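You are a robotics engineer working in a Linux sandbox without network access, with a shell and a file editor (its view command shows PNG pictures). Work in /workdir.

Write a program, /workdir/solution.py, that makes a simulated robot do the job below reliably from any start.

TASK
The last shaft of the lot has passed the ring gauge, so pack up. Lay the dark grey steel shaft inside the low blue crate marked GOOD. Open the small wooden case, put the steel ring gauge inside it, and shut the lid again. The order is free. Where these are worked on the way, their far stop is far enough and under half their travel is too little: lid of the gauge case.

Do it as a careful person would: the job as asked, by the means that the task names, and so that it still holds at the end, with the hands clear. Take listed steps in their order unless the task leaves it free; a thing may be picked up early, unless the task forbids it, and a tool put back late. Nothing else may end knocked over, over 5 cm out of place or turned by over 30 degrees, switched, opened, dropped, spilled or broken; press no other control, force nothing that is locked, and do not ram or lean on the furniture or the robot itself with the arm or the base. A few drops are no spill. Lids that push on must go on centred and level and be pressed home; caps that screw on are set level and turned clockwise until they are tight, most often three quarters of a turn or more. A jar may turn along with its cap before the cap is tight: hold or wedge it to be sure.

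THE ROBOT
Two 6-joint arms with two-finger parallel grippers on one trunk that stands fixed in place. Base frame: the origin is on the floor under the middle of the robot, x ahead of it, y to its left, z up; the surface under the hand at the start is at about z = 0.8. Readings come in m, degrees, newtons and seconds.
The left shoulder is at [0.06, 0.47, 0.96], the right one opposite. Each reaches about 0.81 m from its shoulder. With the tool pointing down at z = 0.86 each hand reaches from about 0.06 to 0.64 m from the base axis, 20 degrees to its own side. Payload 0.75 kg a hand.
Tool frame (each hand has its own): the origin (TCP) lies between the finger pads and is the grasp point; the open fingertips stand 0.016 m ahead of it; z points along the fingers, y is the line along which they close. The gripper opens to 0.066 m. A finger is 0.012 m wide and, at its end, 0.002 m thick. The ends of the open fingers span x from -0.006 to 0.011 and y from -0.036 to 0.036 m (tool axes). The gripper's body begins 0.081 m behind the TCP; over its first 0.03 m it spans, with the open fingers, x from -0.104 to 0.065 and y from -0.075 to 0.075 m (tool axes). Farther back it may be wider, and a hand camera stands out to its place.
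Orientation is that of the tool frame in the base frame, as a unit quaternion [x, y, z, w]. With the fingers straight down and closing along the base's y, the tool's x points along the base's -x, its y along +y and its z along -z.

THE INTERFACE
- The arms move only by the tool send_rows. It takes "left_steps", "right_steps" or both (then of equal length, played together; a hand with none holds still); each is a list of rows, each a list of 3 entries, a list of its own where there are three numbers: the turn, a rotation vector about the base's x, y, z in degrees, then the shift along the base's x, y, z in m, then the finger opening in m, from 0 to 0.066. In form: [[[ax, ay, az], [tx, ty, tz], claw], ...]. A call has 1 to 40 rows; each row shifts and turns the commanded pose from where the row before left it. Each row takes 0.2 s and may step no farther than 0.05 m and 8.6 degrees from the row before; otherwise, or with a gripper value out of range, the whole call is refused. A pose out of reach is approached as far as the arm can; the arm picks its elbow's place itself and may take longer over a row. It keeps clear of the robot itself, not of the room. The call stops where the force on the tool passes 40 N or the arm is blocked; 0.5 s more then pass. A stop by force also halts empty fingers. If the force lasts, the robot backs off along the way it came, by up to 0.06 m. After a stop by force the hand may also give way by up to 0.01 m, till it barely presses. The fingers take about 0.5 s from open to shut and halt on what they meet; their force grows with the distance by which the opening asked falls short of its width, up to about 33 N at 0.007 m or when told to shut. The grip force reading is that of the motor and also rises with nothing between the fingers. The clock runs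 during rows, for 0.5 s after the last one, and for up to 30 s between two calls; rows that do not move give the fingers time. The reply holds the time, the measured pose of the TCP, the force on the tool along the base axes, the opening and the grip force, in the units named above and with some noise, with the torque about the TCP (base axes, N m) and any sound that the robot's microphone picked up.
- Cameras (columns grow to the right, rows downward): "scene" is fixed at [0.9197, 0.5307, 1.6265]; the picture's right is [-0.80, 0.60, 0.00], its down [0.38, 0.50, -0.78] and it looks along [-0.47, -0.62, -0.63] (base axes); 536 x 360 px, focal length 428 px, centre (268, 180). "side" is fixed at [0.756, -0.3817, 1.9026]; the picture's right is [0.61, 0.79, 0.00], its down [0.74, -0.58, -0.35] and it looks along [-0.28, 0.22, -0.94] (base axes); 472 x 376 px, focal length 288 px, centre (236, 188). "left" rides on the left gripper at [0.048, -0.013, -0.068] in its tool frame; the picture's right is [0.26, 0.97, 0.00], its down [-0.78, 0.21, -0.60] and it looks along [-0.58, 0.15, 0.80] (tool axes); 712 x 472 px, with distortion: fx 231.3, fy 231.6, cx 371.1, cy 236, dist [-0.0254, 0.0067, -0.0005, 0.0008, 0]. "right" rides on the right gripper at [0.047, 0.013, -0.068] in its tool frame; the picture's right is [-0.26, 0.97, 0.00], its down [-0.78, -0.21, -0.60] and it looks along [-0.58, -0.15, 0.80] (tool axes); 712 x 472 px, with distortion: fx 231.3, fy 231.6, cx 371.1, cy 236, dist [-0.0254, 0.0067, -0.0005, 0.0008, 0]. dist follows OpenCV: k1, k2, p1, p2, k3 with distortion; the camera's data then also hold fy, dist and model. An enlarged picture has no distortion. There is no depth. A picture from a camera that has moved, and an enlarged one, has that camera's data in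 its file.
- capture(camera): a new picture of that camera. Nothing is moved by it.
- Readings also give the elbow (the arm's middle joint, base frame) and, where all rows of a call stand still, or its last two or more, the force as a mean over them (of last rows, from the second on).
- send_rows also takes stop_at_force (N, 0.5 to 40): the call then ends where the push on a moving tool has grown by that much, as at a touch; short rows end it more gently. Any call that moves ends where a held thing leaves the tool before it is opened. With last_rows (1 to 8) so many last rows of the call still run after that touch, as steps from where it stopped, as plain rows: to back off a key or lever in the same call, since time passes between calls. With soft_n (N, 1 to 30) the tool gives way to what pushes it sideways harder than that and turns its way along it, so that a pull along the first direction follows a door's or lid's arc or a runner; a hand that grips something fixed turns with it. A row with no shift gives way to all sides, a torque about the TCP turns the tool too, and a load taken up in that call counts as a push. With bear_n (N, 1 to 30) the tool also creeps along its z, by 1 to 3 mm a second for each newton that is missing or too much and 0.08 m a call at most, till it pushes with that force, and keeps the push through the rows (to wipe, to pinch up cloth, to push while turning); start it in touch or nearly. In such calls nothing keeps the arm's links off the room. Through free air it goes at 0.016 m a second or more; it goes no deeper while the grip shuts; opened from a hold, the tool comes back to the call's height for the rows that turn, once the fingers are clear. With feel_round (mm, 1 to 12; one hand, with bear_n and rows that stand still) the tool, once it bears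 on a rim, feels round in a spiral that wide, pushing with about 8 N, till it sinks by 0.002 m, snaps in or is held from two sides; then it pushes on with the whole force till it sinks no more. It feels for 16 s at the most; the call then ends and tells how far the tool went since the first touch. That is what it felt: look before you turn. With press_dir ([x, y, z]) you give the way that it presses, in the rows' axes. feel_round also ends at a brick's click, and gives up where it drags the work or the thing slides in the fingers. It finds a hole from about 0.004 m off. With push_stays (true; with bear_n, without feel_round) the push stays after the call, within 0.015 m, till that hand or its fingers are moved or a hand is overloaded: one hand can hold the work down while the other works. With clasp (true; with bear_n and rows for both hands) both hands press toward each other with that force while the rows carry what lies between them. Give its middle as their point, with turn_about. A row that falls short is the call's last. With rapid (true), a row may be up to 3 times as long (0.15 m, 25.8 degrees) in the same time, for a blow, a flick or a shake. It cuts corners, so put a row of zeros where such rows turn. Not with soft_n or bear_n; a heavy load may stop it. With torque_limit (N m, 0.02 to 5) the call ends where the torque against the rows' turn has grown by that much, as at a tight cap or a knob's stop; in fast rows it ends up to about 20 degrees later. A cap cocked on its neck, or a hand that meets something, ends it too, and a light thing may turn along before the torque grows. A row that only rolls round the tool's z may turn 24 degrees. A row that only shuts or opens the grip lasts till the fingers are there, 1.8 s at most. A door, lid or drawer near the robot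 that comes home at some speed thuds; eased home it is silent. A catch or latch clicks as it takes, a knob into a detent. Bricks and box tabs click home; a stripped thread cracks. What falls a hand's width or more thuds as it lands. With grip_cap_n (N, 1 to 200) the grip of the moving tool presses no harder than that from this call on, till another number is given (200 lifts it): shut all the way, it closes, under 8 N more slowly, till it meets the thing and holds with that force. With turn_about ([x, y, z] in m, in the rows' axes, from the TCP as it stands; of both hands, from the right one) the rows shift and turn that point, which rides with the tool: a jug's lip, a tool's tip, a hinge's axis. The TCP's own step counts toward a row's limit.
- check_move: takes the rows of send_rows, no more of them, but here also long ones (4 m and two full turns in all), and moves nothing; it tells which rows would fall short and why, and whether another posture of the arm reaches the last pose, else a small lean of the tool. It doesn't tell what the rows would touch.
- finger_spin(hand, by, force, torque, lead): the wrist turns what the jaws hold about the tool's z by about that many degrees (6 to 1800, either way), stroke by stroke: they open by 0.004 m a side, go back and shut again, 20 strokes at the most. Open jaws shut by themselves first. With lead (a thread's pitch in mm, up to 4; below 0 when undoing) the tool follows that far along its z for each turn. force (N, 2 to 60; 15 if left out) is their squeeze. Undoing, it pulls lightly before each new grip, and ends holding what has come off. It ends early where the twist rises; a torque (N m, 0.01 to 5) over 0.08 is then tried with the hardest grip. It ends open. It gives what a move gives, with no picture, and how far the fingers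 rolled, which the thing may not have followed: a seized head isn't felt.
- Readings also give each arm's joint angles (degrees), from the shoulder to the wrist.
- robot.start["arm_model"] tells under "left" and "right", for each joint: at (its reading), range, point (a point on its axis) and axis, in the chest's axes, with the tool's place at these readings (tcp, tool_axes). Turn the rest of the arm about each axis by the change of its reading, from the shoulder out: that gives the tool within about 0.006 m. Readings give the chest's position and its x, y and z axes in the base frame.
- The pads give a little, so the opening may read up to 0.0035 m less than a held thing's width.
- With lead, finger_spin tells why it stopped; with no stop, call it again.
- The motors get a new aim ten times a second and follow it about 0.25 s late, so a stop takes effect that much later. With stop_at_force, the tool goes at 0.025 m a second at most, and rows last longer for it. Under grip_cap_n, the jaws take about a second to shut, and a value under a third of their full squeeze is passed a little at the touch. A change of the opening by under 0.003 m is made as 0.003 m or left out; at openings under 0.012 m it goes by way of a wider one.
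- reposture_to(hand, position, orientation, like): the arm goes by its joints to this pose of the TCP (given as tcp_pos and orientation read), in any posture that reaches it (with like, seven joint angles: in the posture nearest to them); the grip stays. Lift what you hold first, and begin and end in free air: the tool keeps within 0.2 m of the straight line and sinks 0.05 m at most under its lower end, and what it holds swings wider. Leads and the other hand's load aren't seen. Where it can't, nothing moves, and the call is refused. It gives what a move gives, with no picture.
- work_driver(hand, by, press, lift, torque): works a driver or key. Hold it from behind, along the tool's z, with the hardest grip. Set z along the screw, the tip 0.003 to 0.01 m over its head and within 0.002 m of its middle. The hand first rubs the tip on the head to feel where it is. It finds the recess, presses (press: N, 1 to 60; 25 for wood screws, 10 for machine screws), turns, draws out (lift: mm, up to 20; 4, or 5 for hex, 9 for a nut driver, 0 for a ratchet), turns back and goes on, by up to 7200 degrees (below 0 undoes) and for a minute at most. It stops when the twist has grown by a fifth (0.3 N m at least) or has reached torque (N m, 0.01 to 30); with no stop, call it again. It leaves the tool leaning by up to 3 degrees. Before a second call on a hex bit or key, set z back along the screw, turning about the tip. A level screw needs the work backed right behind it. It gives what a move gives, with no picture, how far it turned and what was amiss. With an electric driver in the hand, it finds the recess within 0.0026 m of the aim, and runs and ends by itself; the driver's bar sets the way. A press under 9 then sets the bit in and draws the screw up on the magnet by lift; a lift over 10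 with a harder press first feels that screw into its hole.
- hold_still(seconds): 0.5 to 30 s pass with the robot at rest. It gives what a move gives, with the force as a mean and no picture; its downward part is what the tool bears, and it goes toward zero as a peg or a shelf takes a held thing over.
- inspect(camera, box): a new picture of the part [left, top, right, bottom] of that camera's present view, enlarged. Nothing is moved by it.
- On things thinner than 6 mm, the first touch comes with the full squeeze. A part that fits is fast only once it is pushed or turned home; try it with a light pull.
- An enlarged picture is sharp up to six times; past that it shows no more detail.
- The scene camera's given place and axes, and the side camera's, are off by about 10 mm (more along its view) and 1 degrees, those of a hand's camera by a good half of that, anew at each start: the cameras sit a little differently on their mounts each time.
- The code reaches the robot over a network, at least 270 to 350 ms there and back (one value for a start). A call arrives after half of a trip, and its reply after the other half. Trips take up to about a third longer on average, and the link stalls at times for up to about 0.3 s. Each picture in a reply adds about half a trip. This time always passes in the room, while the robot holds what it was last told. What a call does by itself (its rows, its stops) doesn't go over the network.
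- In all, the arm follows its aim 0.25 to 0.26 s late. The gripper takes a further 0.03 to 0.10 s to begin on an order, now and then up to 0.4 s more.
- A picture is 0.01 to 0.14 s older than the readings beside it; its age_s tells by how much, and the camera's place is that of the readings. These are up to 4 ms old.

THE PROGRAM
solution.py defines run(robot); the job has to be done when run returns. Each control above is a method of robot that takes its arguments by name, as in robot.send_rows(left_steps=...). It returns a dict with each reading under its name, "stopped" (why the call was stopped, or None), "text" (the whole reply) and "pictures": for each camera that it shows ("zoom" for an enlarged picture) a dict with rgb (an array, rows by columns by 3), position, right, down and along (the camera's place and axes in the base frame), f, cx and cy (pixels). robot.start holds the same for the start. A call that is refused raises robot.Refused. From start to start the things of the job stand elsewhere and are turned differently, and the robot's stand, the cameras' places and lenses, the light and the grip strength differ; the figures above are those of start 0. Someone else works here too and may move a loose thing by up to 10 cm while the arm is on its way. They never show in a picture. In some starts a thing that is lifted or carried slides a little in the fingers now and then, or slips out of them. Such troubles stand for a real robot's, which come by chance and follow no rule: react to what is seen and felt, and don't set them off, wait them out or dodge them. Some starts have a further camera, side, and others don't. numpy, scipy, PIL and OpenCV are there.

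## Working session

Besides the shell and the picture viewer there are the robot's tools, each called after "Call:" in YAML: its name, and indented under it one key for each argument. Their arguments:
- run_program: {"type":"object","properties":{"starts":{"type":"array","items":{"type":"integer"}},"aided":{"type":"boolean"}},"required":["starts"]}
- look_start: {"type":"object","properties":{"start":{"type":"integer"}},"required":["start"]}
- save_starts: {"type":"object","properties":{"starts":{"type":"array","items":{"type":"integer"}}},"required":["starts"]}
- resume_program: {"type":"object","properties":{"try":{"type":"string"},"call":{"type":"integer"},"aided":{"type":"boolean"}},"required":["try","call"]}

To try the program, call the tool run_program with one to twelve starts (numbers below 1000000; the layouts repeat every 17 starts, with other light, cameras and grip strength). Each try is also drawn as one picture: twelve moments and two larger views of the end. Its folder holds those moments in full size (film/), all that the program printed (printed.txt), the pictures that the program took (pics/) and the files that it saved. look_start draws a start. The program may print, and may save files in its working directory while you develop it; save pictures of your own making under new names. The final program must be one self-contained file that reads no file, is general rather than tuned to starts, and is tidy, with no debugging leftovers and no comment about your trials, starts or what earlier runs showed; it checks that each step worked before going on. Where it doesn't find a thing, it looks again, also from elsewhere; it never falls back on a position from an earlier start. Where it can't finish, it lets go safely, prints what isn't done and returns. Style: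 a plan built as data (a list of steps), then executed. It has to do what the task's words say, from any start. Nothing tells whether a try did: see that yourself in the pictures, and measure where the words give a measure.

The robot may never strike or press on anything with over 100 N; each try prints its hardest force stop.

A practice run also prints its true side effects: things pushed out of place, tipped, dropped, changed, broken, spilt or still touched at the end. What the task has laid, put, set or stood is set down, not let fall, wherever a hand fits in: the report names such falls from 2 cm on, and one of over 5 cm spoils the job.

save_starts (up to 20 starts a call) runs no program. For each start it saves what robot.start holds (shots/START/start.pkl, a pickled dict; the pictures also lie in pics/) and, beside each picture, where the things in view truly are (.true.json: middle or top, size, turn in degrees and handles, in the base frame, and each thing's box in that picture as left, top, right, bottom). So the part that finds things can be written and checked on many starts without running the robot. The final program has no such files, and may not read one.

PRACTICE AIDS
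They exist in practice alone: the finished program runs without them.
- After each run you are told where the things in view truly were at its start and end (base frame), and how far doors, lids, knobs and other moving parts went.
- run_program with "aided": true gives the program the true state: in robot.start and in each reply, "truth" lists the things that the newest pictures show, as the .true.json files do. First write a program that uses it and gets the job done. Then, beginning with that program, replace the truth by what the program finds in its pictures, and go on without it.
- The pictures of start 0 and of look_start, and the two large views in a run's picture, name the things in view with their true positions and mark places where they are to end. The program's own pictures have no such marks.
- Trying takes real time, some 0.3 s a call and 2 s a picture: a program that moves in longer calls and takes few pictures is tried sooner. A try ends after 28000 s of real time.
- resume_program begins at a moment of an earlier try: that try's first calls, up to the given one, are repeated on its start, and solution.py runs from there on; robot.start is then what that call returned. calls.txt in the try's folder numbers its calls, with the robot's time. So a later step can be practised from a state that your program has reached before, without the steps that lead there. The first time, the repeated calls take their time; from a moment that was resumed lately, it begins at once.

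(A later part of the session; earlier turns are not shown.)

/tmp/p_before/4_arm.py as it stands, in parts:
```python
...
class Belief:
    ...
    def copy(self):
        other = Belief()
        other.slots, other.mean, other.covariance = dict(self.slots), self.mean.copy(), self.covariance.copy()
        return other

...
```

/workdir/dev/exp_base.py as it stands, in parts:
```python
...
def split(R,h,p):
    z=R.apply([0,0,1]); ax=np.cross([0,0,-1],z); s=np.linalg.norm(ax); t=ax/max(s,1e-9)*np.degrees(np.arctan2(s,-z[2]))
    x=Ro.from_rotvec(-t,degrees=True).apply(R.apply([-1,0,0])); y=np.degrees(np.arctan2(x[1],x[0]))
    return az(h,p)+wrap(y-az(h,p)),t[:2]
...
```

Call:
run_program:
  starts: [106,109,111,113,114,117,118,81]
  aided: true

```text
start 106: the program ran to its end; ended at 230 s after 103 calls; force stops 0; side effects: none; picture: runs/019_start106/film.png
truly, at the start (base frame, m): dark steel shaft middle [0.308, -0.141, 0.805], turned -94.0 degrees; crate for good shafts top [0.73, -0.27, 0.814], turned -90.0 degrees; lid of the gauge case middle [0.319, 0.116, 0.824], turned to -0.0 degrees (shut 0.0, open 105.0); 10 mm GO ring gauge middle [0.476, -0.024, 0.805], turned -79.0 degrees; gauge case top [0.319, 0.117, 0.806], turned -31.0 degrees; wooden gauge case middle [0.319, 0.117, 0.81], turned -31.0 degrees; dial needle middle [0.564, 0.07, 0.931], turned to -0.1 degrees (shut 0.0, open 576.0); dial arm middle [0.588, 0.066, 0.925], turned to -0.0 degrees (shut 0.0, open 100.0); dial plunger middle [0.575, 0.07, 0.874], slid to -0.0 (shut 0.0, open 0.008)
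truly, at the end (base frame, m): dark steel shaft middle [0.694, -0.268, 0.819], turned -130.0 degrees; crate for good shafts top [0.73, -0.27, 0.814], turned -90.0 degrees; lid of the gauge case middle [0.322, 0.115, 0.824], turned to -0.0 degrees (shut 0.0, open 105.0); 10 mm GO ring gauge middle [0.32, 0.11, 0.811], turned -57.0 degrees; gauge case top [0.322, 0.116, 0.806], turned -29.0 degrees; wooden gauge case middle [0.322, 0.116, 0.81], turned -29.0 degrees; steel shaft middle [0.651, 0.494, 0.805], turned -180.0 degrees; steel shaft middle [0.647, 0.525, 0.805], turned 180.0 degrees; right bench drawer middle [0.393, -0.43, 0.652], slid to 0.0 (shut 0.0, open 0.34); reject crate middle [0.62, -0.59, 0.837], turned -90.0 degrees; steel shaft middle [0.659, 0.504, 0.805], turned -180.0 degrees; steel shaft middle [0.648, 0.546, 0.805], turned -180.0 degrees; red-marked steel shaft middle [0.662, 0.515, 0.805], turned -180.0 degrees; steel shaft middle [0.647, 0.556, 0.805], turned -180.0 degrees; steel shaft middle [0.662, 0.536, 0.805], turned -180.0 degrees; yellow-marked steel shaft middle [0.657, 0.565, 0.805], turned 180.0 degrees
truly, parts that move: lid of the gauge case turns from 0 (shut) to 105 (open) degrees: -0 at the start, -0 to 105 on the way, -0 at the end; dial needle turns from 0 (shut) to 576 (open) degrees: -0.1 at the start, -0.1 to -0.1 on the way, -0.1 at the end; dial arm turns from 0 (shut) to 100 (open) degrees: -0 at the start, -0 to -0 on the way, -0 at the end; dial plunger slides from 0 (shut) to 8 (open) mm: -0 at the start, -0 to -0 on the way, -0 at the end; right bench drawer slides from 0 (shut) to 340 (open) mm: 0 at the start, 0 to 0 on the way, 0 at the end; digital scale tare button slides from 0 (shut) to 2 (open) mm: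 -0 at the start, -0 to -0 on the way, -0 at the end; sliding jaw of the caliper slides from 0 (shut) to 130 (open) mm: 20 at the start, 20 to 20 on the way, 20 at the end

start 109: the program ran to its end; ended at 278 s after 119 calls; force stops 0; side effects: none; picture: runs/019_start109/film.png
truly, at the start (base frame, m): dark steel shaft middle [0.371, -0.177, 0.805], turned 11.0 degrees; crate for good shafts top [0.73, -0.32, 0.814], turned -90.0 degrees; lid of the gauge case middle [0.284, 0.086, 0.824], turned to -0.0 degrees (shut 0.0, open 105.0); 10 mm GO ring gauge middle [0.416, -0.022, 0.805], turned -73.0 degrees; gauge case top [0.284, 0.087, 0.806], turned -16.0 degrees; wooden gauge case middle [0.284, 0.087, 0.81], turned -16.0 degrees; dial needle middle [0.564, 0.02, 0.931], turned to -0.1 degrees (shut 0.0, open 576.0); dial arm middle [0.588, 0.016, 0.925], turned to -0.0 degrees (shut 0.0, open 100.0); dial plunger middle [0.575, 0.02, 0.874], slid to -0.0 (shut 0.0, open 0.008)
truly, at the end (base frame, m): dark steel shaft middle [0.692, -0.317, 0.819], turned -50.0 degrees; crate for good shafts top [0.73, -0.32, 0.814], turned -90.0 degrees; lid of the gauge case middle [0.286, 0.094, 0.824], turned to -0.0 degrees (shut 0.0, open 105.0); 10 mm GO ring gauge middle [0.282, 0.088, 0.811], turned 179.0 degrees; gauge case top [0.286, 0.095, 0.806], turned -16.0 degrees; steel shaft middle [0.651, 0.444, 0.805], turned -180.0 degrees; steel shaft middle [0.647, 0.475, 0.805], turned 180.0 degrees; steel shaft middle [0.648, 0.496, 0.805], turned -180.0 degrees; steel shaft middle [0.647, 0.506, 0.805], turned -180.0 degrees; steel shaft middle [0.659, 0.454, 0.805], turned -180.0 degrees; red-marked steel shaft middle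 [0.662, 0.465, 0.805], turned -180.0 degrees; wooden gauge case middle [0.286, 0.095, 0.81], turned -16.0 degrees; steel shaft middle [0.662, 0.486, 0.805], turned -180.0 degrees; yellow-marked steel shaft middle [0.657, 0.515, 0.805], turned 180.0 degrees; reject crate middle [0.62, -0.64, 0.837], turned -90.0 degrees
truly, parts that move: lid of the gauge case turns from 0 (shut) to 105 (open) degrees: -0 at the start, -0 to 105 on the way, -0 at the end; dial needle turns from 0 (shut) to 576 (open) degrees: -0.1 at the start, -0.1 to -0.1 on the way, -0.1 at the end; dial arm turns from 0 (shut) to 100 (open) degrees: -0 at the start, -0 to -0 on the way, -0 at the end; dial plunger slides from 0 (shut) to 8 (open) mm: -0 at the start, -0 to -0 on the way, -0 at the end; sliding jaw of the caliper slides from 0 (shut) to 130 (open) mm: 20 at the start, 20 to 20 on the way, 20 at the end
put the ring gauge in the case: the ring gauge slipped out of the fingers

start 111: the program ran to its end; ended at 278 s after 119 calls; force stops 0; side effects: none; picture: runs/019_start111/film.png
truly, at the start (base frame, m): dark steel shaft middle [0.337, -0.188, 0.805], turned -99.0 degrees; crate for good shafts top [0.73, -0.32, 0.814], turned -90.0 degrees; lid of the gauge case middle [0.373, 0.078, 0.824], turned to -0.0 degrees (shut 0.0, open 105.0); 10 mm GO ring gauge middle [0.412, -0.08, 0.805], turned 107.0 degrees; gauge case top [0.373, 0.077, 0.806], turned 146.0 degrees; wooden gauge case middle [0.373, 0.077, 0.81], turned 146.0 degrees; dial arm middle [0.588, 0.016, 0.925], turned to -0.0 degrees (shut 0.0, open 100.0); dial plunger middle [0.575, 0.02, 0.874], slid to -0.0 (shut 0.0, open 0.008)
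truly, at the end (base frame, m): dark steel shaft middle [0.695, -0.316, 0.819], turned 130.0 degrees; crate for good shafts top [0.73, -0.32, 0.814], turned -90.0 degrees; lid of the gauge case middle [0.374, 0.078, 0.824], turned to -0.0 degrees (shut 0.0, open 105.0); 10 mm GO ring gauge middle [0.374, 0.079, 0.811], turned -83.0 degrees; gauge case top [0.373, 0.077, 0.806], turned 145.0 degrees; steel shaft middle [0.647, 0.475, 0.805], turned 180.0 degrees; steel shaft middle [0.651, 0.444, 0.805], turned 180.0 degrees; steel shaft middle [0.648, 0.495, 0.805], turned 180.0 degrees; steel shaft middle [0.647, 0.506, 0.805], turned 180.0 degrees; steel shaft middle [0.659, 0.454, 0.805], turned 180.0 degrees; red-marked steel shaft middle [0.662, 0.465, 0.805], turned 180.0 degrees; steel shaft middle [0.662, 0.485, 0.805], turned 180.0 degrees; yellow-marked steel shaft middle [0.657, 0.515, 0.805], turned 180.0 degrees; reject crate middle [0.62, -0.64, 0.837], turned -90.0 degrees; wooden gauge case middle [0.373, 0.077, 0.81], turned 145.0 degrees
truly, parts that move: lid of the gauge case turns from 0 (shut) to 105 (open) degrees: -0 at the start, -0 to 105 on the way, -0 at the end; dial arm turns from 0 (shut) to 100 (open) degrees: -0 at the start, -0 to -0 on the way, -0 at the end; dial plunger slides from 0 (shut) to 8 (open) mm: -0 at the start, -0 to -0 on the way, -0 at the end; right bench drawer slides from 0 (shut) to 340 (open) mm: 0 at the start, 0 to 0 on the way, 0 at the end; dial needle turns from 0 (shut) to 576 (open) degrees: -0.1 at the start, -0.1 to -0.1 on the way, -0.1 at the end; sliding jaw of the caliper slides from 0 (shut) to 130 (open) mm: 20 at the start, 20 to 20 on the way, 20 at the end

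start 113: the program ran to its end; ended at 275 s after 118 calls; force stops 0; side effects: none; picture: runs/019_start113/film.png
truly, at the start (base frame, m): dark steel shaft middle [0.344, -0.114, 0.805], turned -130.0 degrees; crate for good shafts top [0.78, -0.32, 0.814], turned -90.0 degrees; lid of the gauge case middle [0.455, 0.127, 0.824], turned to -0.0 degrees (shut 0.0, open 105.0); 10 mm GO ring gauge middle [0.465, -0.186, 0.805], turned 143.0 degrees; gauge case top [0.454, 0.127, 0.806], turned 67.0 degrees; wooden gauge case middle [0.454, 0.127, 0.81], turned 67.0 degrees; dial needle middle [0.614, 0.02, 0.931], turned to -0.1 degrees (shut 0.0, open 576.0); dial arm middle [0.638, 0.016, 0.925], turned to -0.0 degrees (shut 0.0, open 100.0); dial plunger middle [0.625, 0.02, 0.874], slid to -0.0 (shut 0.0, open 0.008)
truly, at the end (base frame, m): dark steel shaft middle [0.753, -0.343, 0.819], turned -140.0 degrees; crate for good shafts top [0.78, -0.32, 0.814], turned -90.0 degrees; lid of the gauge case middle [0.451, 0.128, 0.824], turned to -0.0 degrees (shut 0.0, open 105.0); 10 mm GO ring gauge middle [0.467, 0.144, 0.811], turned -106.0 degrees; gauge case top [0.45, 0.128, 0.806], turned 67.0 degrees; wooden gauge case middle [0.45, 0.128, 0.81], turned 67.0 degrees; right bench drawer middle [0.443, -0.48, 0.652], slid to 0.0 (shut 0.0, open 0.34); reject crate middle [0.67, -0.64, 0.837], turned -90.0 degrees; steel shaft middle [0.697, 0.475, 0.805], turned 180.0 degrees; steel shaft middle [0.701, 0.444, 0.805], turned -180.0 degrees
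truly, parts that move: lid of the gauge case turns from 0 (shut) to 105 (open) degrees: -0 at the start, -0 to 105 on the way, -0 at the end; dial needle turns from 0 (shut) to 576 (open) degrees: -0.1 at the start, -0.1 to -0.1 on the way, -0.1 at the end; dial arm turns from 0 (shut) to 100 (open) degrees: -0 at the start, -0 to -0 on the way, -0 at the end; dial plunger slides from 0 (shut) to 8 (open) mm: -0 at the start, -0 to -0 on the way, -0 at the end; right bench drawer slides from 0 (shut) to 340 (open) mm: 0 at the start, 0 to 0 on the way, 0 at the end; sliding jaw of the caliper slides from 0 (shut) to 130 (open) mm: 20 at the start, 20 to 20 on the way, 20 at the end

start 114: the program ran to its end; ended at 253 s after 104 calls; force stops 0; side effects: none; picture: runs/019_start114/film.png
truly, at the start (base frame, m): dark steel shaft middle [0.4, -0.149, 0.805], turned -22.0 degrees; crate for good shafts top [0.78, -0.27, 0.814], turned -90.0 degrees; lid of the gauge case middle [0.426, 0.104, 0.824], turned to -0.0 degrees (shut 0.0, open 105.0); 10 mm GO ring gauge middle [0.365, -0.03, 0.805], turned -1.0 degrees; gauge case top [0.425, 0.103, 0.806], turned 130.0 degrees; wooden gauge case middle [0.425, 0.103, 0.81], turned 130.0 degrees; dial arm middle [0.638, 0.066, 0.925], turned to -0.0 degrees (shut 0.0, open 100.0); dial plunger middle [0.625, 0.07, 0.874], slid to -0.0 (shut 0.0, open 0.008)
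truly, at the end (base frame, m): dark steel shaft middle [0.75, -0.299, 0.819], turned 40.0 degrees; crate for good shafts top [0.78, -0.27, 0.814], turned -90.0 degrees; lid of the gauge case middle [0.422, 0.099, 0.824], turned to -0.0 degrees (shut 0.0, open 105.0); 10 mm GO ring gauge middle [0.422, 0.097, 0.811], turned -152.0 degrees; gauge case top [0.422, 0.098, 0.806], turned 131.0 degrees; right bench drawer middle [0.443, -0.43, 0.652], slid to 0.0 (shut 0.0, open 0.34); wooden gauge case middle [0.422, 0.098, 0.81], turned 131.0 degrees; reject crate middle [0.67, -0.59, 0.837], turned -90.0 degrees; steel shaft middle [0.701, 0.494, 0.805], turned -180.0 degrees; steel shaft middle [0.697, 0.525, 0.805], turned 180.0 degrees
truly, parts that move: lid of the gauge case turns from 0 (shut) to 105 (open) degrees: -0 at the start, -0 to 105 on the way, -0 at the end; dial arm turns from 0 (shut) to 100 (open) degrees: -0 at the start, -0 to -0 on the way, -0 at the end; dial plunger slides from 0 (shut) to 8 (open) mm: -0 at the start, -0 to -0 on the way, -0 at the end; right bench drawer slides from 0 (shut) to 340 (open) mm: 0 at the start, 0 to 0 on the way, 0 at the end; dial needle turns from 0 (shut) to 576 (open) degrees: -0.1 at the start, -0.1 to -0.1 on the way, -0.1 at the end; sliding jaw of the caliper slides from 0 (shut) to 130 (open) mm: 20 at the start, 20 to 20 on the way, 20 at the end

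start 117: the program ran to its end; ended at 236 s after 104 calls; force stops 0; side effects: none; picture: runs/019_start117/film.png
truly, at the start (base frame, m): dark steel shaft middle [0.395, -0.095, 0.805], turned -72.0 degrees; crate for good shafts top [0.73, -0.32, 0.814], turned -90.0 degrees; lid of the gauge case middle [0.453, 0.189, 0.824], turned to -0.0 degrees (shut 0.0, open 105.0); 10 mm GO ring gauge middle [0.309, -0.001, 0.805], turned 10.0 degrees; gauge case top [0.454, 0.189, 0.806], turned -124.0 degrees; dial needle middle [0.564, 0.02, 0.931], turned to -0.1 degrees (shut 0.0, open 576.0); wooden gauge case middle [0.454, 0.189, 0.81], turned -124.0 degrees; dial arm middle [0.588, 0.016, 0.925], turned to -0.0 degrees (shut 0.0, open 100.0); dial plunger middle [0.575, 0.02, 0.874], slid to -0.0 (shut 0.0, open 0.008)
truly, at the end (base frame, m): dark steel shaft middle [0.695, -0.316, 0.819], turned 130.0 degrees; crate for good shafts top [0.73, -0.32, 0.814], turned -90.0 degrees; lid of the gauge case middle [0.451, 0.188, 0.824], turned to -0.0 degrees (shut 0.0, open 105.0); 10 mm GO ring gauge middle [0.448, 0.189, 0.811], turned 35.0 degrees; gauge case top [0.452, 0.188, 0.806], turned -124.0 degrees; wooden gauge case middle [0.452, 0.188, 0.81], turned -124.0 degrees; reject crate middle [0.62, -0.64, 0.837], turned -90.0 degrees
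truly, parts that move: lid of the gauge case turns from 0 (shut) to 105 (open) degrees: -0 at the start, -0 to 105 on the way, -0 at the end; dial needle turns from 0 (shut) to 576 (open) degrees: -0.1 at the start, -0.1 to -0.1 on the way, -0.1 at the end; dial arm turns from 0 (shut) to 100 (open) degrees: -0 at the start, -0 to -0 on the way, -0 at the end; dial plunger slides from 0 (shut) to 8 (open) mm: -0 at the start, -0 to -0 on the way, -0 at the end; sliding jaw of the caliper slides from 0 (shut) to 130 (open) mm: 20 at the start, 20 to 20 on the way, 20 at the end

start 118: the program ran to its end; ended at 239 s after 102 calls; force stops 0; side effects: none; picture: runs/019_start118/film.png
truly, at the start (base frame, m): dark steel shaft middle [0.288, -0.045, 0.805], turned -129.0 degrees; crate for good shafts top [0.73, -0.32, 0.814], turned -90.0 degrees; lid of the gauge case middle [0.461, 0.22, 0.824], turned to -0.0 degrees (shut 0.0, open 105.0); 10 mm GO ring gauge middle [0.406, -0.041, 0.805], turned 41.0 degrees; gauge case top [0.462, 0.221, 0.806], turned -51.0 degrees; dial needle middle [0.564, 0.02, 0.931], turned to -0.1 degrees (shut 0.0, open 576.0); wooden gauge case middle [0.462, 0.221, 0.81], turned -51.0 degrees; dial arm middle [0.588, 0.016, 0.925], turned to -0.0 degrees (shut 0.0, open 100.0); dial plunger middle [0.575, 0.02, 0.874], slid to -0.0 (shut 0.0, open 0.008)
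truly, at the end (base frame, m): dark steel shaft middle [0.698, -0.32, 0.819], turned 129.0 degrees; crate for good shafts top [0.73, -0.32, 0.814], turned -90.0 degrees; lid of the gauge case middle [0.463, 0.217, 0.824], turned to -0.0 degrees (shut 0.0, open 105.0); 10 mm GO ring gauge middle [0.46, 0.214, 0.811], turned 128.0 degrees; gauge case top [0.464, 0.218, 0.806], turned -49.0 degrees; wooden gauge case middle [0.464, 0.218, 0.81], turned -49.0 degrees; steel shaft middle [0.647, 0.475, 0.805], turned 180.0 degrees; steel shaft middle [0.651, 0.444, 0.805], turned -180.0 degrees; steel shaft middle [0.648, 0.496, 0.805], turned -180.0 degrees; steel shaft middle [0.647, 0.506, 0.805], turned -180.0 degrees; steel shaft middle [0.659, 0.454, 0.805], turned -180.0 degrees; red-marked steel shaft middle [0.662, 0.465, 0.805], turned -180.0 degrees; steel shaft middle [0.662, 0.486, 0.805], turned -180.0 degrees; yellow-marked steel shaft middle [0.657, 0.515, 0.805], turned 180.0 degrees; reject crate middle [0.62, -0.64, 0.837], turned -90.0 degrees
truly, parts that move: lid of the gauge case turns from 0 (shut) to 105 (open) degrees: -0 at the start, -0 to 105 on the way, -0 at the end; dial needle turns from 0 (shut) to 576 (open) degrees: -0.1 at the start, -0.1 to -0.1 on the way, -0.1 at the end; dial arm turns from 0 (shut) to 100 (open) degrees: -0 at the start, -0 to -0 on the way, -0 at the end; dial plunger slides from 0 (shut) to 8 (open) mm: -0 at the start, -0 to -0 on the way, -0 at the end; right bench drawer slides from 0 (shut) to 340 (open) mm: 0 at the start, 0 to 0 on the way, 0 at the end; sliding jaw of the caliper slides from 0 (shut) to 130 (open) mm: 20 at the start, 20 to 20 on the way, 20 at the end

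start 81: the program ran to its end; ended at 217 s after 102 calls; force stops 0; side effects: none; picture: runs/019_start81/film.png
truly, at the start (base frame, m): dark steel shaft middle [0.344, -0.127, 0.805], turned -179.0 degrees; crate for good shafts top [0.797, -0.198, 0.814], turned 91.0 degrees; lid of the gauge case middle [0.336, 0.191, 0.824], turned to -0.0 degrees (shut 0.0, open 105.0); 10 mm GO ring gauge middle [0.46, 0.009, 0.805], turned -56.0 degrees; gauge case top [0.335, 0.191, 0.806], turned 66.0 degrees; wooden gauge case middle [0.335, 0.191, 0.81], turned 66.0 degrees; dial arm middle [0.588, 0.116, 0.925], turned to -0.0 degrees (shut 0.0, open 100.0); steel shaft middle [0.622, -0.2, 0.819], turned 91.0 degrees; steel shaft middle [0.632, -0.2, 0.819], turned 91.0 degrees; steel shaft middle [0.642, -0.2, 0.819], turned 91.0 degrees
truly, at the end (base frame, m): dark steel shaft middle [0.773, -0.216, 0.819], turned -139.0 degrees; crate for good shafts top [0.797, -0.198, 0.814], turned 91.0 degrees; lid of the gauge case middle [0.339, 0.191, 0.824], turned to -0.0 degrees (shut 0.0, open 105.0); 10 mm GO ring gauge middle [0.341, 0.191, 0.811], turned 166.0 degrees; gauge case top [0.339, 0.192, 0.806], turned 66.0 degrees; wooden gauge case middle [0.339, 0.192, 0.81], turned 66.0 degrees; reject crate middle [0.62, -0.54, 0.837], turned -90.0 degrees; dial needle middle [0.564, 0.12, 0.931], turned to -0.1 degrees (shut 0.0, open 576.0); steel shaft middle [0.651, 0.544, 0.805], turned 180.0 degrees; dial arm middle [0.588, 0.116, 0.925], turned to -0.0 degrees (shut 0.0, open 100.0); steel shaft middle [0.647, 0.575, 0.805], turned 180.0 degrees; steel shaft middle [0.66, 0.554, 0.805], turned 180.0 degrees; steel shaft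 middle [0.622, -0.2, 0.819], turned 91.0 degrees; red-marked steel shaft middle [0.662, 0.565, 0.805], turned 180.0 degrees; steel shaft middle [0.648, 0.595, 0.805], turned 180.0 degrees; steel shaft middle [0.647, 0.606, 0.805], turned 180.0 degrees
truly, parts that move: lid of the gauge case turns from 0 (shut) to 105 (open) degrees: -0 at the start, -0 to 105 on the way, -0 at the end; dial arm turns from 0 (shut) to 100 (open) degrees: -0 at the start, -0 to -0 on the way, -0 at the end; dial plunger slides from 0 (shut) to 8 (open) mm: -0 at the start, -0 to -0 on the way, -0 at the end; dial needle turns from 0 (shut) to 576 (open) degrees: -0.1 at the start, -0.1 to -0.1 on the way, -0.1 at the end; sliding jaw of the caliper slides from 0 (shut) to 130 (open) mm: 20 at the start, 20 to 20 on the way, 20 at the end; right bench drawer slides from 0 (shut) to 340 (open) mm: 0 at the start, 0 to 0 on the way, 0 at the end
```

```bash
cd /workdir; awk '/STEP put/{f=1} /STEP shut/{f=0} f' runs/019_start109/out.txt | cut -c1-200 | sed 's/  */ /g; s/\[ /[/g'; grep -E "!|STOP" runs/019_*/out.txt | cut -c1-200 | sed 's/  */ /g' | head -20; grep -h cpu runs/019_*/out.txt | tr '\n' ' '; grep -c INHAND runs/019_*/out.txt
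```

```text
STEP put the ring gauge in the case
 t128 c54 l -> [330 423 1000 | 0 0 0] e [0.5 0.3 1.8] F [5 -3 -1] op 66.1 
 t134 c55 r -> [387 -45 929 | 52 0 4] e [-1.3 2.6 -9.3] F [-6 -8 0] op 65.7 
M#15_1 r ring free 1.00 at [414.3 -17.9] yaw -0.0 off [-1.7 4.1] dz 1.4
 search ring gauge 1.00 [416. -18.] 0 0
M#15_2 r ring free 1.00 at [415.4 -18. ] yaw -0.0 off [-0.6 4. ] dz 1.4
route 0.9 right 15 case
 t140 c57 r -> [264 59 957 | 69 0 20] e [1.6 0.1 0.2] F [10 21 2] op 65.7 
M#16_1 r case free 1.00 at [279.9 85.4] yaw 254.4 lid 108.8 off [-6.1 -1.6] 0.4 truelid 105.0 dz -3.6
 search case 0.97 [319. 102.] 340 104
M#16_2 r case free 0.35 at [313.9 102.5] yaw 344.0 lid 108.6 off [27.9 15.5] 90.0 truelid 105.0 dz 1.2
 search case 0.64 [280. 96.] 76 0
M#16_3 r case free 0.56 at [279. 90.1] yaw 253.6 lid -0.0 off [-7. 3.1] -0.4 truelid 105.0 dz 3.4
M#16_4 r case free 0.44 at [279.6 89.3] yaw 433.9 lid -0.0 off [-6.4 2.3] 179.9 truelid 105.0 dz 3.4
M#17_1 r dial free 0.85 at [606.8 20.1] yaw 0.3 dz 0.2
 search dial stand 0.54 [618. 18.] 0 0
M#17_2 r dial free 0.84 at [610. 19.2] yaw 0.2 dz 0.3
grasp 0.4 [50. 0. 15.]
 grip r (0.056,) op 55.9 gf 0.1 F [1 3 -1] [265 60 955 | 69 0 19] 
 t148 c61 r -> [405 -28 848 | 50 0 15] e [2.7 -4.2 2.3] F [2 3 5] op 55.9 
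M#18_1 r ring stay 0.75 at [411.2 -18.5] yaw -0.0 off [-4.8 3.5] dz 3.0
M#18_2 r ring free 0.82 at [418.8 -9.7] yaw -0.0 off [2.8 12.3] dz 10.2
 search ring gauge 0.98 [409. -20.] 0 0
M#18_3 r ring free 0.82 at [418.6 -9.7] yaw -0.0 off [2.6 12.3] dz 10.2
 t151 c63 r -> [416 -13 819 | 50 0 15] e [-1.6 4.1 -0.9] F [-13 -17 2] op 55.9 
M#19_1 r ring stay 0.79 at [420.4 -8.9] yaw -0.0 off [4.4 13.1] dz -1.5
M#19_2 r ring free 0.79 at [421.6 -8.8] yaw -0.0 off [5.6 13.2] dz -1.7
 search ring gauge 0.80 [417. -13.] 0 0
M#19_3 r ring free 0.80 at [421.6 -9. ] yaw 0.0 off [5.6 13. ] dz -1.7
 t153 c65 r -> [421 -8 815 | 50 0 15] e [1.5 0.9 0. ] F [-14 -18 1] op 55.9 
 t155 c66 r -> [421 -8 797 | 50 0 15] e [1.4 0.7 10.8] F [-7 -9 -2] op 55.9 G STOP stopped in row 2 (right hand): the force on the tool changed by as much as was asked; the 
 INHAND ring gauge [15.8 -0.8 10.9] at [417. -25. 805.] [0.8, 0.81] t 156.3
 grip r (0,) op 28.1 gf 29.0 F [4 6 0] [422 -7 809 | 50 0 15] 
 t158 c68 r -> [422 -7 839 | 50 0 15] e [1. 1.7 3.8] F [-2 -2 -9] op 28.1 
berth 0.4 [6.7 0. 6.2] [180. 0. 15.]
 MOVED ring gauge [418. -23. 839.] -> [425. -35. 805.] yaw -70.0 154.0 t 159.3
 t159 c69 r -> [277 80 851 | 434 0 15] e [137.6 -78.6 1.2] F [-5 -7 -2] op 0.0 STOP stopped in row 3 (right hand): the held thing left the tool; the commanded pose is now the
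put the ring gauge in the case: the ring gauge slipped out of the fingers
 grip r (0.044,) op 44.5 gf 0.1 F [-1 -2 -4] [416 2 853 | 51 0 16] 
 t162 c71 r -> [416 2 903 | 51 0 16] e [2.4 2.3 3.3] F [-2 -2 -8] op 44.5 
 t169 c72 r -> [330 -423 1000 | 0 0 0] e [-1. -1.8 14.1] F [13 3 2] op 44.5 
 t175 c73 l -> [393 31 925 | -53 0 12] e [-2.7 -0.7 -7.4] F [2 -5 7] op 66.1 
M#20_1 l ring free 0.00 at [414.8 1.6] yaw 51.6 off [-10.2 36.6] dz -0.0
 search ring gauge 1.00 [418. -34.] 0 0
M#20_2 l ring free 1.00 at [416.2 -34. ] yaw 0.0 off [-8.8 1. ] dz 0.3
route 0.7 right 15 case
M#21_1 r dial stay 0.00 at [608.2 21. ] yaw -0.1 dz 0.2
M#21_2 r dial free 1.00 at [620. 7.2] yaw 4.4 dz 0.0
 search dial stand 0.26 [618. -77.] -5 0
grasp 0.4 [50. 0. 15.]
 grip r (0.056,) op 56.2 gf 0.1 F [-10 -3 -7] [327 -423 1013 | 1 0 1] 
 t186 c77 l -> [330 423 1000 | 0 0 0] e [2.3 0.7 7.7] F [15 -4 2] op 66.1 
 t193 c78 r -> [409 -43 848 | 50 0 15] e [-1.1 1.9 -9.2] F [2 1 5] op 56.2 
 t194 c79 r -> [409 -43 848 | 50 0 15] e [1.6 -1.3 -3.7] F [15 18 -3] op 56.2 
M#22_1 r ring stay 0.98 at [419.9 -30.5] yaw 0.0 off [-5.1 4.5] dz -6.8
 t196 c81 r -> [417 -34 819 | 50 0 15] e [1.8 2.1 3.8] F [-12 -15 2] op 56.2 
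M#23_1 r ring stay 1.00 at [418.6 -31.7] yaw 0.0 off [-6.4 3.3] dz -0.9
 t198 c83 r -> [419 -31 815 | 50 0 15] e [0.8 0.9 1.1] F [-10 -12 3] op 56.2 
 t200 c84 r -> [419 -31 797 | 50 0 15] e [-0.5 -0.9 3.1] F [-2 -2 1] op 56.2 G STOP stopped in row 2 (right hand): the force on the tool changed by as much as was asked; the 
 INHAND ring gauge [3.3 -0.7 14.1] at [426. -35. 805.] [0.8, 0.811] t 202.4
 grip r (0,) op 30.0 gf 29.4 F [5 7 0] [419 -31 801 | 50 0 15] 
 t204 c86 r -> [419 -31 831 | 50 0 15] e [1.5 1.1 3.9] F [0 -1 -8] op 30.0 
berth 0.4 [6.7 0. 6.2] [180. 0. 15.]
 t207 c87 r -> [277 80 851 | 434 0 15] e [0.2 0.8 2.1] F [-10 -22 -2] op 30.0 
M#24_1 r case stay 0.81 at [277.1 87.2] yaw 254.3 lid 108.2 off [-8.9 0.2] 0.3 truelid 105.0 dz -0.0
M#24_2 r case free 0.91 at [273.8 82.8] yaw 253.9 lid 101.7 off [-12.2 -4.2] -0.1 truelid 105.0 dz -1.4
 search case 0.69 [252. 128.] 176 109
M#24_3 r case free 0.36 at [260. 119.8] yaw 164.7 lid 101.1 off [-26. 32.8] -89.3 truelid 105.0 dz -1.6
 t210 c89 r -> [272 76 836 | 434 0 15] e [-1. -0.2 0.1] F [4 5 5] op 30.0 
 t212 c90 r -> [272 76 821 | 434 0 15] e [3.1 0.2 2.1] F [1 4 5] op 30.0 
 t213 c91 r -> [272 76 803 | 434 0 15] e [-1.6 2.1 2.6] F [1 2 10] op 30.0 G 
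 grip r (0.044,) op 44.1 gf 0.1 F [-1 -4 -1] [272 78 806 | 74 -0 16] 
 t216 c93 r -> [272 78 856 | 74 -0 16] e [-1. 0.9 -8.7] F [0 -2 -9] op 44.1 
 t225 c94 r -> [330 -423 1000 | 0 0 0] e [-3. 2. 14.7] F [-8 0 -8] op 44.1 
 t230 c95 l -> [280 61 930 | -62 0 0] e [1.6 -1.5 -8.2] F [2 -4 6] op 66.1 
M#25_1 l ring stay 1.00 at [271.7 83.8] yaw 73.9 off [-8.3 3.8] dz 1.0
runs/019_start106/out.txt: t45 c17 r -> [310 -137 798 | 89 0 25] e [ 1.5 -0.4 3.8] F [-3 -3 2] op 43.9 G STOP stopped in row 2 (right hand): the force on the tool changed by as much as was asked; 
runs/019_start106/out.txt: t61 c24 r -> [693 -262 814 | 52 -15 25] e [2.4 0.4 3.4] F [15 4 1] op 9.0 G STOP stopped in row 2 (right hand): the force on the tool changed by as much as was asked; th
runs/019_start109/out.txt: t47 c17 r -> [370 -176 797 | 12 0 10] e [1.3 1. 3.4] F [-3 -3 0] op 44.1 G STOP stopped in row 2 (right hand): the force on the tool changed by as much as was asked; the
runs/019_start109/out.txt: t155 c66 r -> [421 -8 797 | 50 0 15] e [ 1.4 0.7 10.8] F [-7 -9 -2] op 55.9 G STOP stopped in row 2 (right hand): the force on the tool changed by as much as was asked; t
runs/019_start109/out.txt: t159 c69 r -> [277 80 851 | 434 0 15] e [137.6 -78.6 1.2] F [-5 -7 -2] op 0.0 STOP stopped in row 3 (right hand): the held thing left the tool; the commanded pose is no
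runs/019_start109/out.txt: t200 c84 r -> [419 -31 797 | 50 0 15] e [-0.5 -0.9 3.1] F [-2 -2 1] op 56.2 G STOP stopped in row 2 (right hand): the force on the tool changed by as much as was asked; 
runs/019_start111/out.txt: t64 c24 r -> [692 -319 814 | -50 25 10] e [1.8 1.1 3.5] F [9 1 2] op 9.2 G STOP stopped in row 2 (right hand): the force on the tool changed by as much as was asked; the 
runs/019_start111/out.txt: t198 c83 l -> [332 -75 796 | 360 0 40] e [-0.3 -1.5 5.9] F [-3 15 0] op 55.7 G STOP stopped in row 2 (left hand): the force on the tool changed by as much as was asked; 
runs/019_start113/out.txt: t62 c24 r -> [754 -342 815 | 39 -20 35] e [-0.2 0.9 0.4] F [17 3 1] op 9.0 G STOP stopped in row 2 (right hand): the force on the tool changed by as much as was asked;
runs/019_start113/out.txt: t144 c63 r -> [466 -187 797 | 30 0 10] e [0.7 0.8 6.1] F [-2 -1 4] op 55.8 G STOP stopped in row 2 (right hand): the force on the tool changed by as much as was asked; th
runs/019_start113/out.txt: t155 c68 r -> [331 25 797 | 30 0 10] e [-0. 1.4 5.2] F [-3 -5 -2] op 30.0 G STOP stopped in row 2 (right hand): the force on the tool changed by as much as was asked; t
runs/019_start117/out.txt: t69 c25 r -> [692 -324 810 | -50 25 10] e [ 1.7 -0.3 6. ] F [-14 -4 -1] op 9.2 G STOP stopped in row 2 (right hand): the force on the tool changed by as much as was ask
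runs/019_start118/out.txt: t46 c17 r -> [284 -41 797 | 50 0 10] e [-1.5 0.3 2.5] F [0 0 2] op 43.8 G STOP stopped in row 3 (right hand): the force on the tool changed by as much as was asked; the 
cpu 25 cpu 30 cpu 29 cpu 26 cpu 22 cpu 24 cpu 24 cpu 20 runs/019_start106/out.txt:3
runs/019_start109/out.txt:3
runs/019_start111/out.txt:6
runs/019_start113/out.txt:7
runs/019_start114/out.txt:5
runs/019_start117/out.txt:3
runs/019_start118/out.txt:4
runs/019_start81/out.txt:4
```

```bash
cd /workdir; cat > dev/crop.py <<'EOF'
# crop.py out cols half files... : crops round the overlay's magenta points
import sys,cv2,numpy as np
out,cols,half=sys.argv[1],int(sys.argv[2]),int(sys.argv[3]); ims=[]
for f in sys.argv[4:]:
    im=cv2.imread(f); m=(im[...,0]>200)&(im[...,2]>200)&(im[...,1]<70); ys,xs=np.nonzero(m); x,y=int(np.median(xs)),int(np.median(ys))
    c=cv2.copyMakeBorder(im,half,half,half,half,0)[y:y+2*half,x:x+2*half].copy(); c=cv2.resize(c,(400,400)); cv2.putText(c,'/'.join(f.split('/')[-3::2])[4:-4],(3,14),0,.5,(0,0,255)); ims.append(c)
while len(ims)%cols: ims.append(ims[0]*0)
cv2.imwrite(out,np.vstack([np.hstack(ims[i:i+cols]) for i in range(0,len(ims),cols)]))
EOF
python3 dev/crop.py dev/a.png 4 130 runs/019_start109/ov/{18_1,18_2,19_1,22_1}_ring.jpg
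```

```text
(no output)
```

View /workdir/dev/a.png

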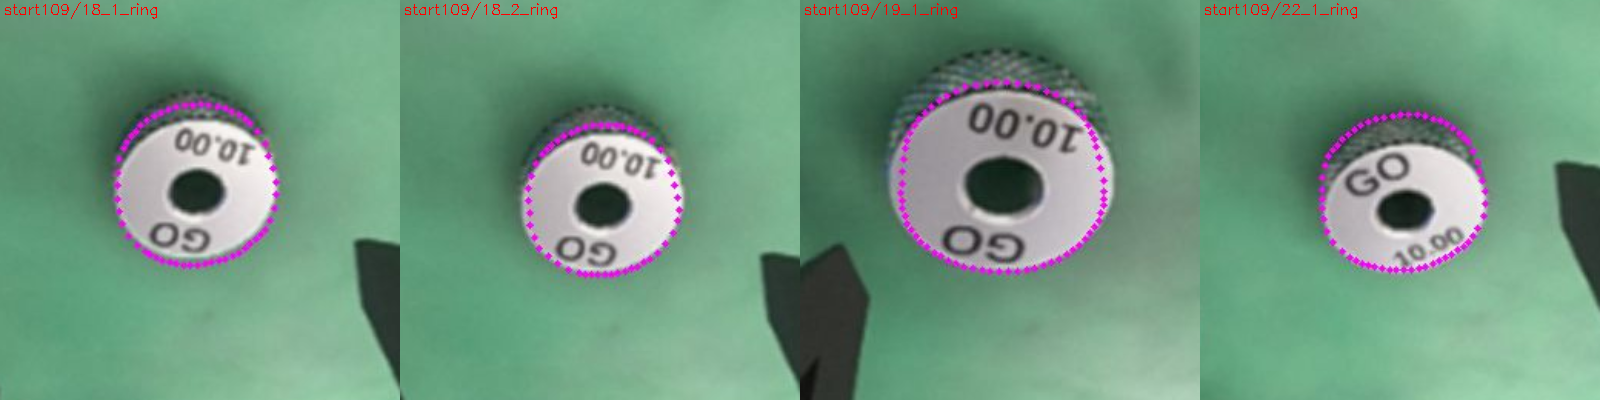

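```bash
cd /workdir; wc -l dev/p/*.py; cat dev/p/1_geo.py dev/p/2_things.py
```

```text
   99 dev/p/1_geo.py
  128 dev/p/2_things.py
  252 dev/p/3_view.py
  262 dev/p/4_arm.py
  504 dev/p/5_job.py
 1245 total
"""Pack up the inspection bench: the shaft into the GOOD crate, the ring gauge into its case.

Things are found by their colour and measured by fitting their outlines in the hand cameras'
pictures. Each fit also refines an estimate of how far the arm truly is from its readings.
Poses are 4 x 4 matrices in the base frame; lengths are in metres, angles in radians.
"""
from contextlib import suppress
from dataclasses import dataclass
from typing import Callable

import cv2
import numpy as np
from scipy.ndimage import gaussian_filter1d, map_coordinates
from scipy.spatial.transform import Rotation

DEG = np.pi / 180
UP = np.array([0.0, 0.0, 1.0])
BENCH = 0.80                                # height of the bench
WORK_AREA = ((0.12, -0.60), (0.68, 0.55))   # the part of the bench that the hands can reach


class Trouble(Exception):
    """A step did not go as planned."""


class Missing(Trouble):
    """A thing is nowhere to be seen."""


# ---------------------------------------------------------------- geometry

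def frame(position=(0, 0, 0), turn=(0, 0, 0)):
    """A pose from a position and a rotation vector or matrix."""
    pose = np.eye(4)
    pose[:3, :3] = turn if np.ndim(turn) == 2 else cv2.Rodrigues(np.array(turn, float))[0]
    pose[:3, 3] = position
    return pose


def placed(pose, points):
    """Points given in a frame, in the frame's parent."""
    return np.asarray(points) @ pose[:3, :3].T + pose[:3, 3]


def local(pose, points):
    """Points given in a frame's parent, in the frame."""
    return (np.asarray(points) - pose[:3, 3]) @ pose[:3, :3]


def shifted(pose, change):
    """The pose shifted by change[:3] and turned about its own origin by change[3:]."""
    return frame(pose[:3, 3] + change[:3], frame(turn=change[3:])[:3, :3] @ pose[:3, :3])


def difference(goal, pose):
    """The change that takes pose to goal."""
    turn = Rotation.from_matrix(goal[:3, :3] @ pose[:3, :3].T).as_rotvec()
    return np.r_[goal[:3, 3] - pose[:3, 3], turn]


def wrapped(angle, period=2 * np.pi):
    return (angle + period / 2) % period - period / 2


def grid(*axes):
    """All combinations of the given values, one to a row."""
    return np.stack(np.meshgrid(*axes, indexing="ij"), -1).reshape(-1, len(axes)).astype(float)


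def box(low, high):
    return grid(*zip(low, high))


def circle(radius, count, height=0.0):
    angle = np.arange(count) * 2 * np.pi / count
    return np.c_[radius * np.cos(angle), radius * np.sin(angle), np.full(count, height)]


def box_edges(low, high, spacing=0.012):
    """Points along the twelve edges of a box."""
    points = []
    for axis in range(3):
        values = list(zip(low, high))
        count = int(np.ceil((high[axis] - low[axis]) / spacing)) + 1
        values[axis] = np.linspace(low[axis], high[axis], count)
        points.append(grid(*values))
    return np.unique(np.vstack(points), axis=0)


def clearance(points, obstacles):
    """The distance of each point from the nearest of some boxes (pose, low, high); < 0 inside."""
    least = np.ones(points.shape[:-1])
    for pose, low, high in obstacles:
        inner = local(pose, points)
        out = np.maximum(np.array(low) - inner, inner - np.array(high))
        least = np.minimum(least, np.linalg.norm(np.maximum(out, 0), axis=-1) + np.minimum(out.max(-1), 0))
    return least


# ---------------------------------------------------------------- the things on the bench
# A thing's state is (x, y, yaw, lid angle); its frame stands on the bench under its middle.

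SHAFT_LENGTH, SHAFT_RADIUS = 0.25, 0.005
RING_RADIUS, RING_HEIGHT = 0.016, 0.010
CRATE_OUTER, CRATE_INNER = (0.205, 0.150), (0.185, 0.130)   # half sizes
CRATE_FLOOR, CRATE_RIM = 0.014, 0.075
CASE_INNER, CASE_FLOOR = (0.037, 0.062), 0.006
CASE_BODY = ((-0.045, -0.07, 0.0), (0.045, 0.07, 0.02))     # x points from the hinge to the tab
CASE_LID = ((-0.045, -0.07, 0.02), (0.045, 0.07, 0.028))
CASE_TAB = ((0.045, -0.014, 0.022), (0.060, 0.014, 0.0245))
HINGE = np.array([-0.045, 0.0, 0.02])
LID_SHUT, LID_OPEN = 0.0, 104 * DEG
STAND_PLATE = ((-0.08, -0.11, 0.0), (0.08, 0.11, 0.022))
STAND_BLOCKS = ((-0.06, -0.09, 0.0), (0.065, 0.09, 0.11))
STAND_DIAL = ((-0.05, -0.035, 0.0), (0.065, 0.035, 0.175))


@dataclass(frozen=True, eq=False)
class Thing:
    name: str
    colour: str         # the kind of colour that marks it
    height: float
    marks: Callable     # lid angle -> points that show its colour, and groups of points beside it
    parts: Callable     # lid angle -> the corners of its convex parts
    solids: Callable    # lid angle -> boxes (pose, low, high) to keep clear of
    slack: float        # how far its true outline may be from its parts
    yaws: np.ndarray    # the turns at which it is sought
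    cell: float         # the spacing at which it is sought
    sight: float        # how far back the hand stands to see all of it
    area: tuple = WORK_AREA


def stance(state, level=BENCH):
    return frame((state[0], state[1], level), (0, 0, state[2]))


def swing(angle):
    """How the lid's frame lies in the case's when it is open by this angle."""
    return frame(HINGE, (0, -angle, 0)) @ frame(-HINGE)


def sides(half_x, half_y, height):
    """Four rows of points along the sides of a rectangle."""
    xs, ys = np.linspace(-0.85, 0.85, 6) * half_x, np.linspace(-0.85, 0.85, 6) * half_y
    return ([grid([side * half_x], ys, [height]) for side in (-1, 1)]
            + [grid(xs, [side * half_y], [height]) for side in (-1, 1)])


def fixed_boxes(*boxes):
    return lambda _: [(np.eye(4), low, high) for low, high in boxes]


def walls(outer, inner, height):
    (x, y), (inner_x, inner_y) = outer, inner
    return [((-x, -y, 0), (-inner_x, y, height)), ((inner_x, -y, 0), (x, y, height)),
            ((-x, -y, 0), (x, -inner_y, height)), ((-x, inner_y, 0), (x, y, height))]


def shaft_marks(_):
    along = np.linspace(-0.12, 0.12, 17)
    return grid(along, [0], [SHAFT_RADIUS]), [grid(along, [side * 0.013], [0]) for side in (-1, 1)]


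def shaft_parts(_):
    ends = [circle(0.0048, 12, side * SHAFT_LENGTH / 2) for side in (-1, 1)]
    return [np.vstack(ends)[:, [2, 0, 1]] + SHAFT_RADIUS * UP]


def ring_marks(_):
    inside = np.vstack([circle(0.009, 8, RING_HEIGHT), circle(0.013, 12, RING_HEIGHT / 2)])
    return inside, [np.roll(circle(0.024, 24), 3 * k, 0)[:12] for k in range(8)]


def ring_parts(_):
    return [np.vstack([circle(RING_RADIUS, 32, height) for height in (0.0005, 0.0095)])]


def crate_marks(_):
    return np.vstack(sides(0.195, 0.14, CRATE_RIM) + sides(0.195, 0.14, 0.005)), sides(0.225, 0.17, 0)


def crate_parts(_, radius=0.015):
    x, y = np.array(CRATE_OUTER) - radius
    foot = grid((-x, x), (-y, y), [0.002])[:, None] + circle(radius - 0.003, 12)
    rim = grid((-x, x), (-y, y), [CRATE_RIM])[:, None] + circle(radius, 12)
    return [np.reshape([foot, rim], (-1, 3))]


def case_marks(angle):
    inside = np.vstack(sides(0.04, 0.065, 0.002) + [placed(swing(angle), row) for row in sides(0.04, 0.065, 0.028)])
    around = sides(0.056, 0.081, 0)
    return inside, around if angle < 20 * DEG else around[1:2]


def case_parts(angle):
    return [box(*CASE_BODY), placed(swing(angle), box(*CASE_LID)), placed(swing(angle), box(*CASE_TAB))]


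def case_solids(angle):
    body = [(np.eye(4), *wall) for wall in walls(CASE_BODY[1][:2], CASE_INNER, CASE_BODY[1][2])]
    return body + [(swing(angle), *CASE_LID), (swing(angle), *CASE_TAB)]


def stand_marks(_):
    return np.vstack(sides(0.072, 0.102, 0.02)), [np.vstack(sides(0.095, 0.125, 0))]


SHAFT = Thing("shaft", "steel", 2 * SHAFT_RADIUS, shaft_marks, shaft_parts,
              fixed_boxes(((-0.125, -0.005, 0), (0.125, 0.005, 0.01))),
              slack=0.0008, yaws=np.arange(0, 180, 1.5) * DEG, cell=0.002, sight=0.17)
RING = Thing("ring gauge", "steel", RING_HEIGHT, ring_marks, ring_parts,
             fixed_boxes(((-0.015, -0.015, 0), (0.015, 0.015, 0.01))),
             slack=0.0005, yaws=np.zeros(1), cell=0.0015, sight=0.13)
CRATE = Thing("crate", "blue", CRATE_RIM, crate_marks, crate_parts,
              fixed_boxes(*walls(CRATE_OUTER, CRATE_INNER, CRATE_RIM)),
              slack=0.003, yaws=np.arange(-45, 46, 3) * DEG, cell=0.005, sight=0.22,
              area=((0.5, -0.7), (1.0, 0.3)))
CASE = Thing("case", "wood", CASE_LID[1][2], case_marks, case_parts, case_solids,
             slack=0.0004, yaws=np.arange(0, 360, 4) * DEG, cell=0.003, sight=0.16)
STAND = Thing("dial stand", "grey", STAND_PLATE[1][2], stand_marks, lambda _: [box(*STAND_PLATE)],
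              fixed_boxes(STAND_PLATE, STAND_BLOCKS, STAND_DIAL),
              slack=0.003, yaws=np.arange(-10, 11, 5) * DEG, cell=0.004, sight=0.2,
              area=((0.5, -0.3), (0.8, 0.4)))
THINGS = (SHAFT, RING, CASE, CRATE, STAND)
INSIDES = {CRATE: (CRATE_INNER, CRATE_FLOOR), CASE: (CASE_INNER, CASE_FLOOR)}
```

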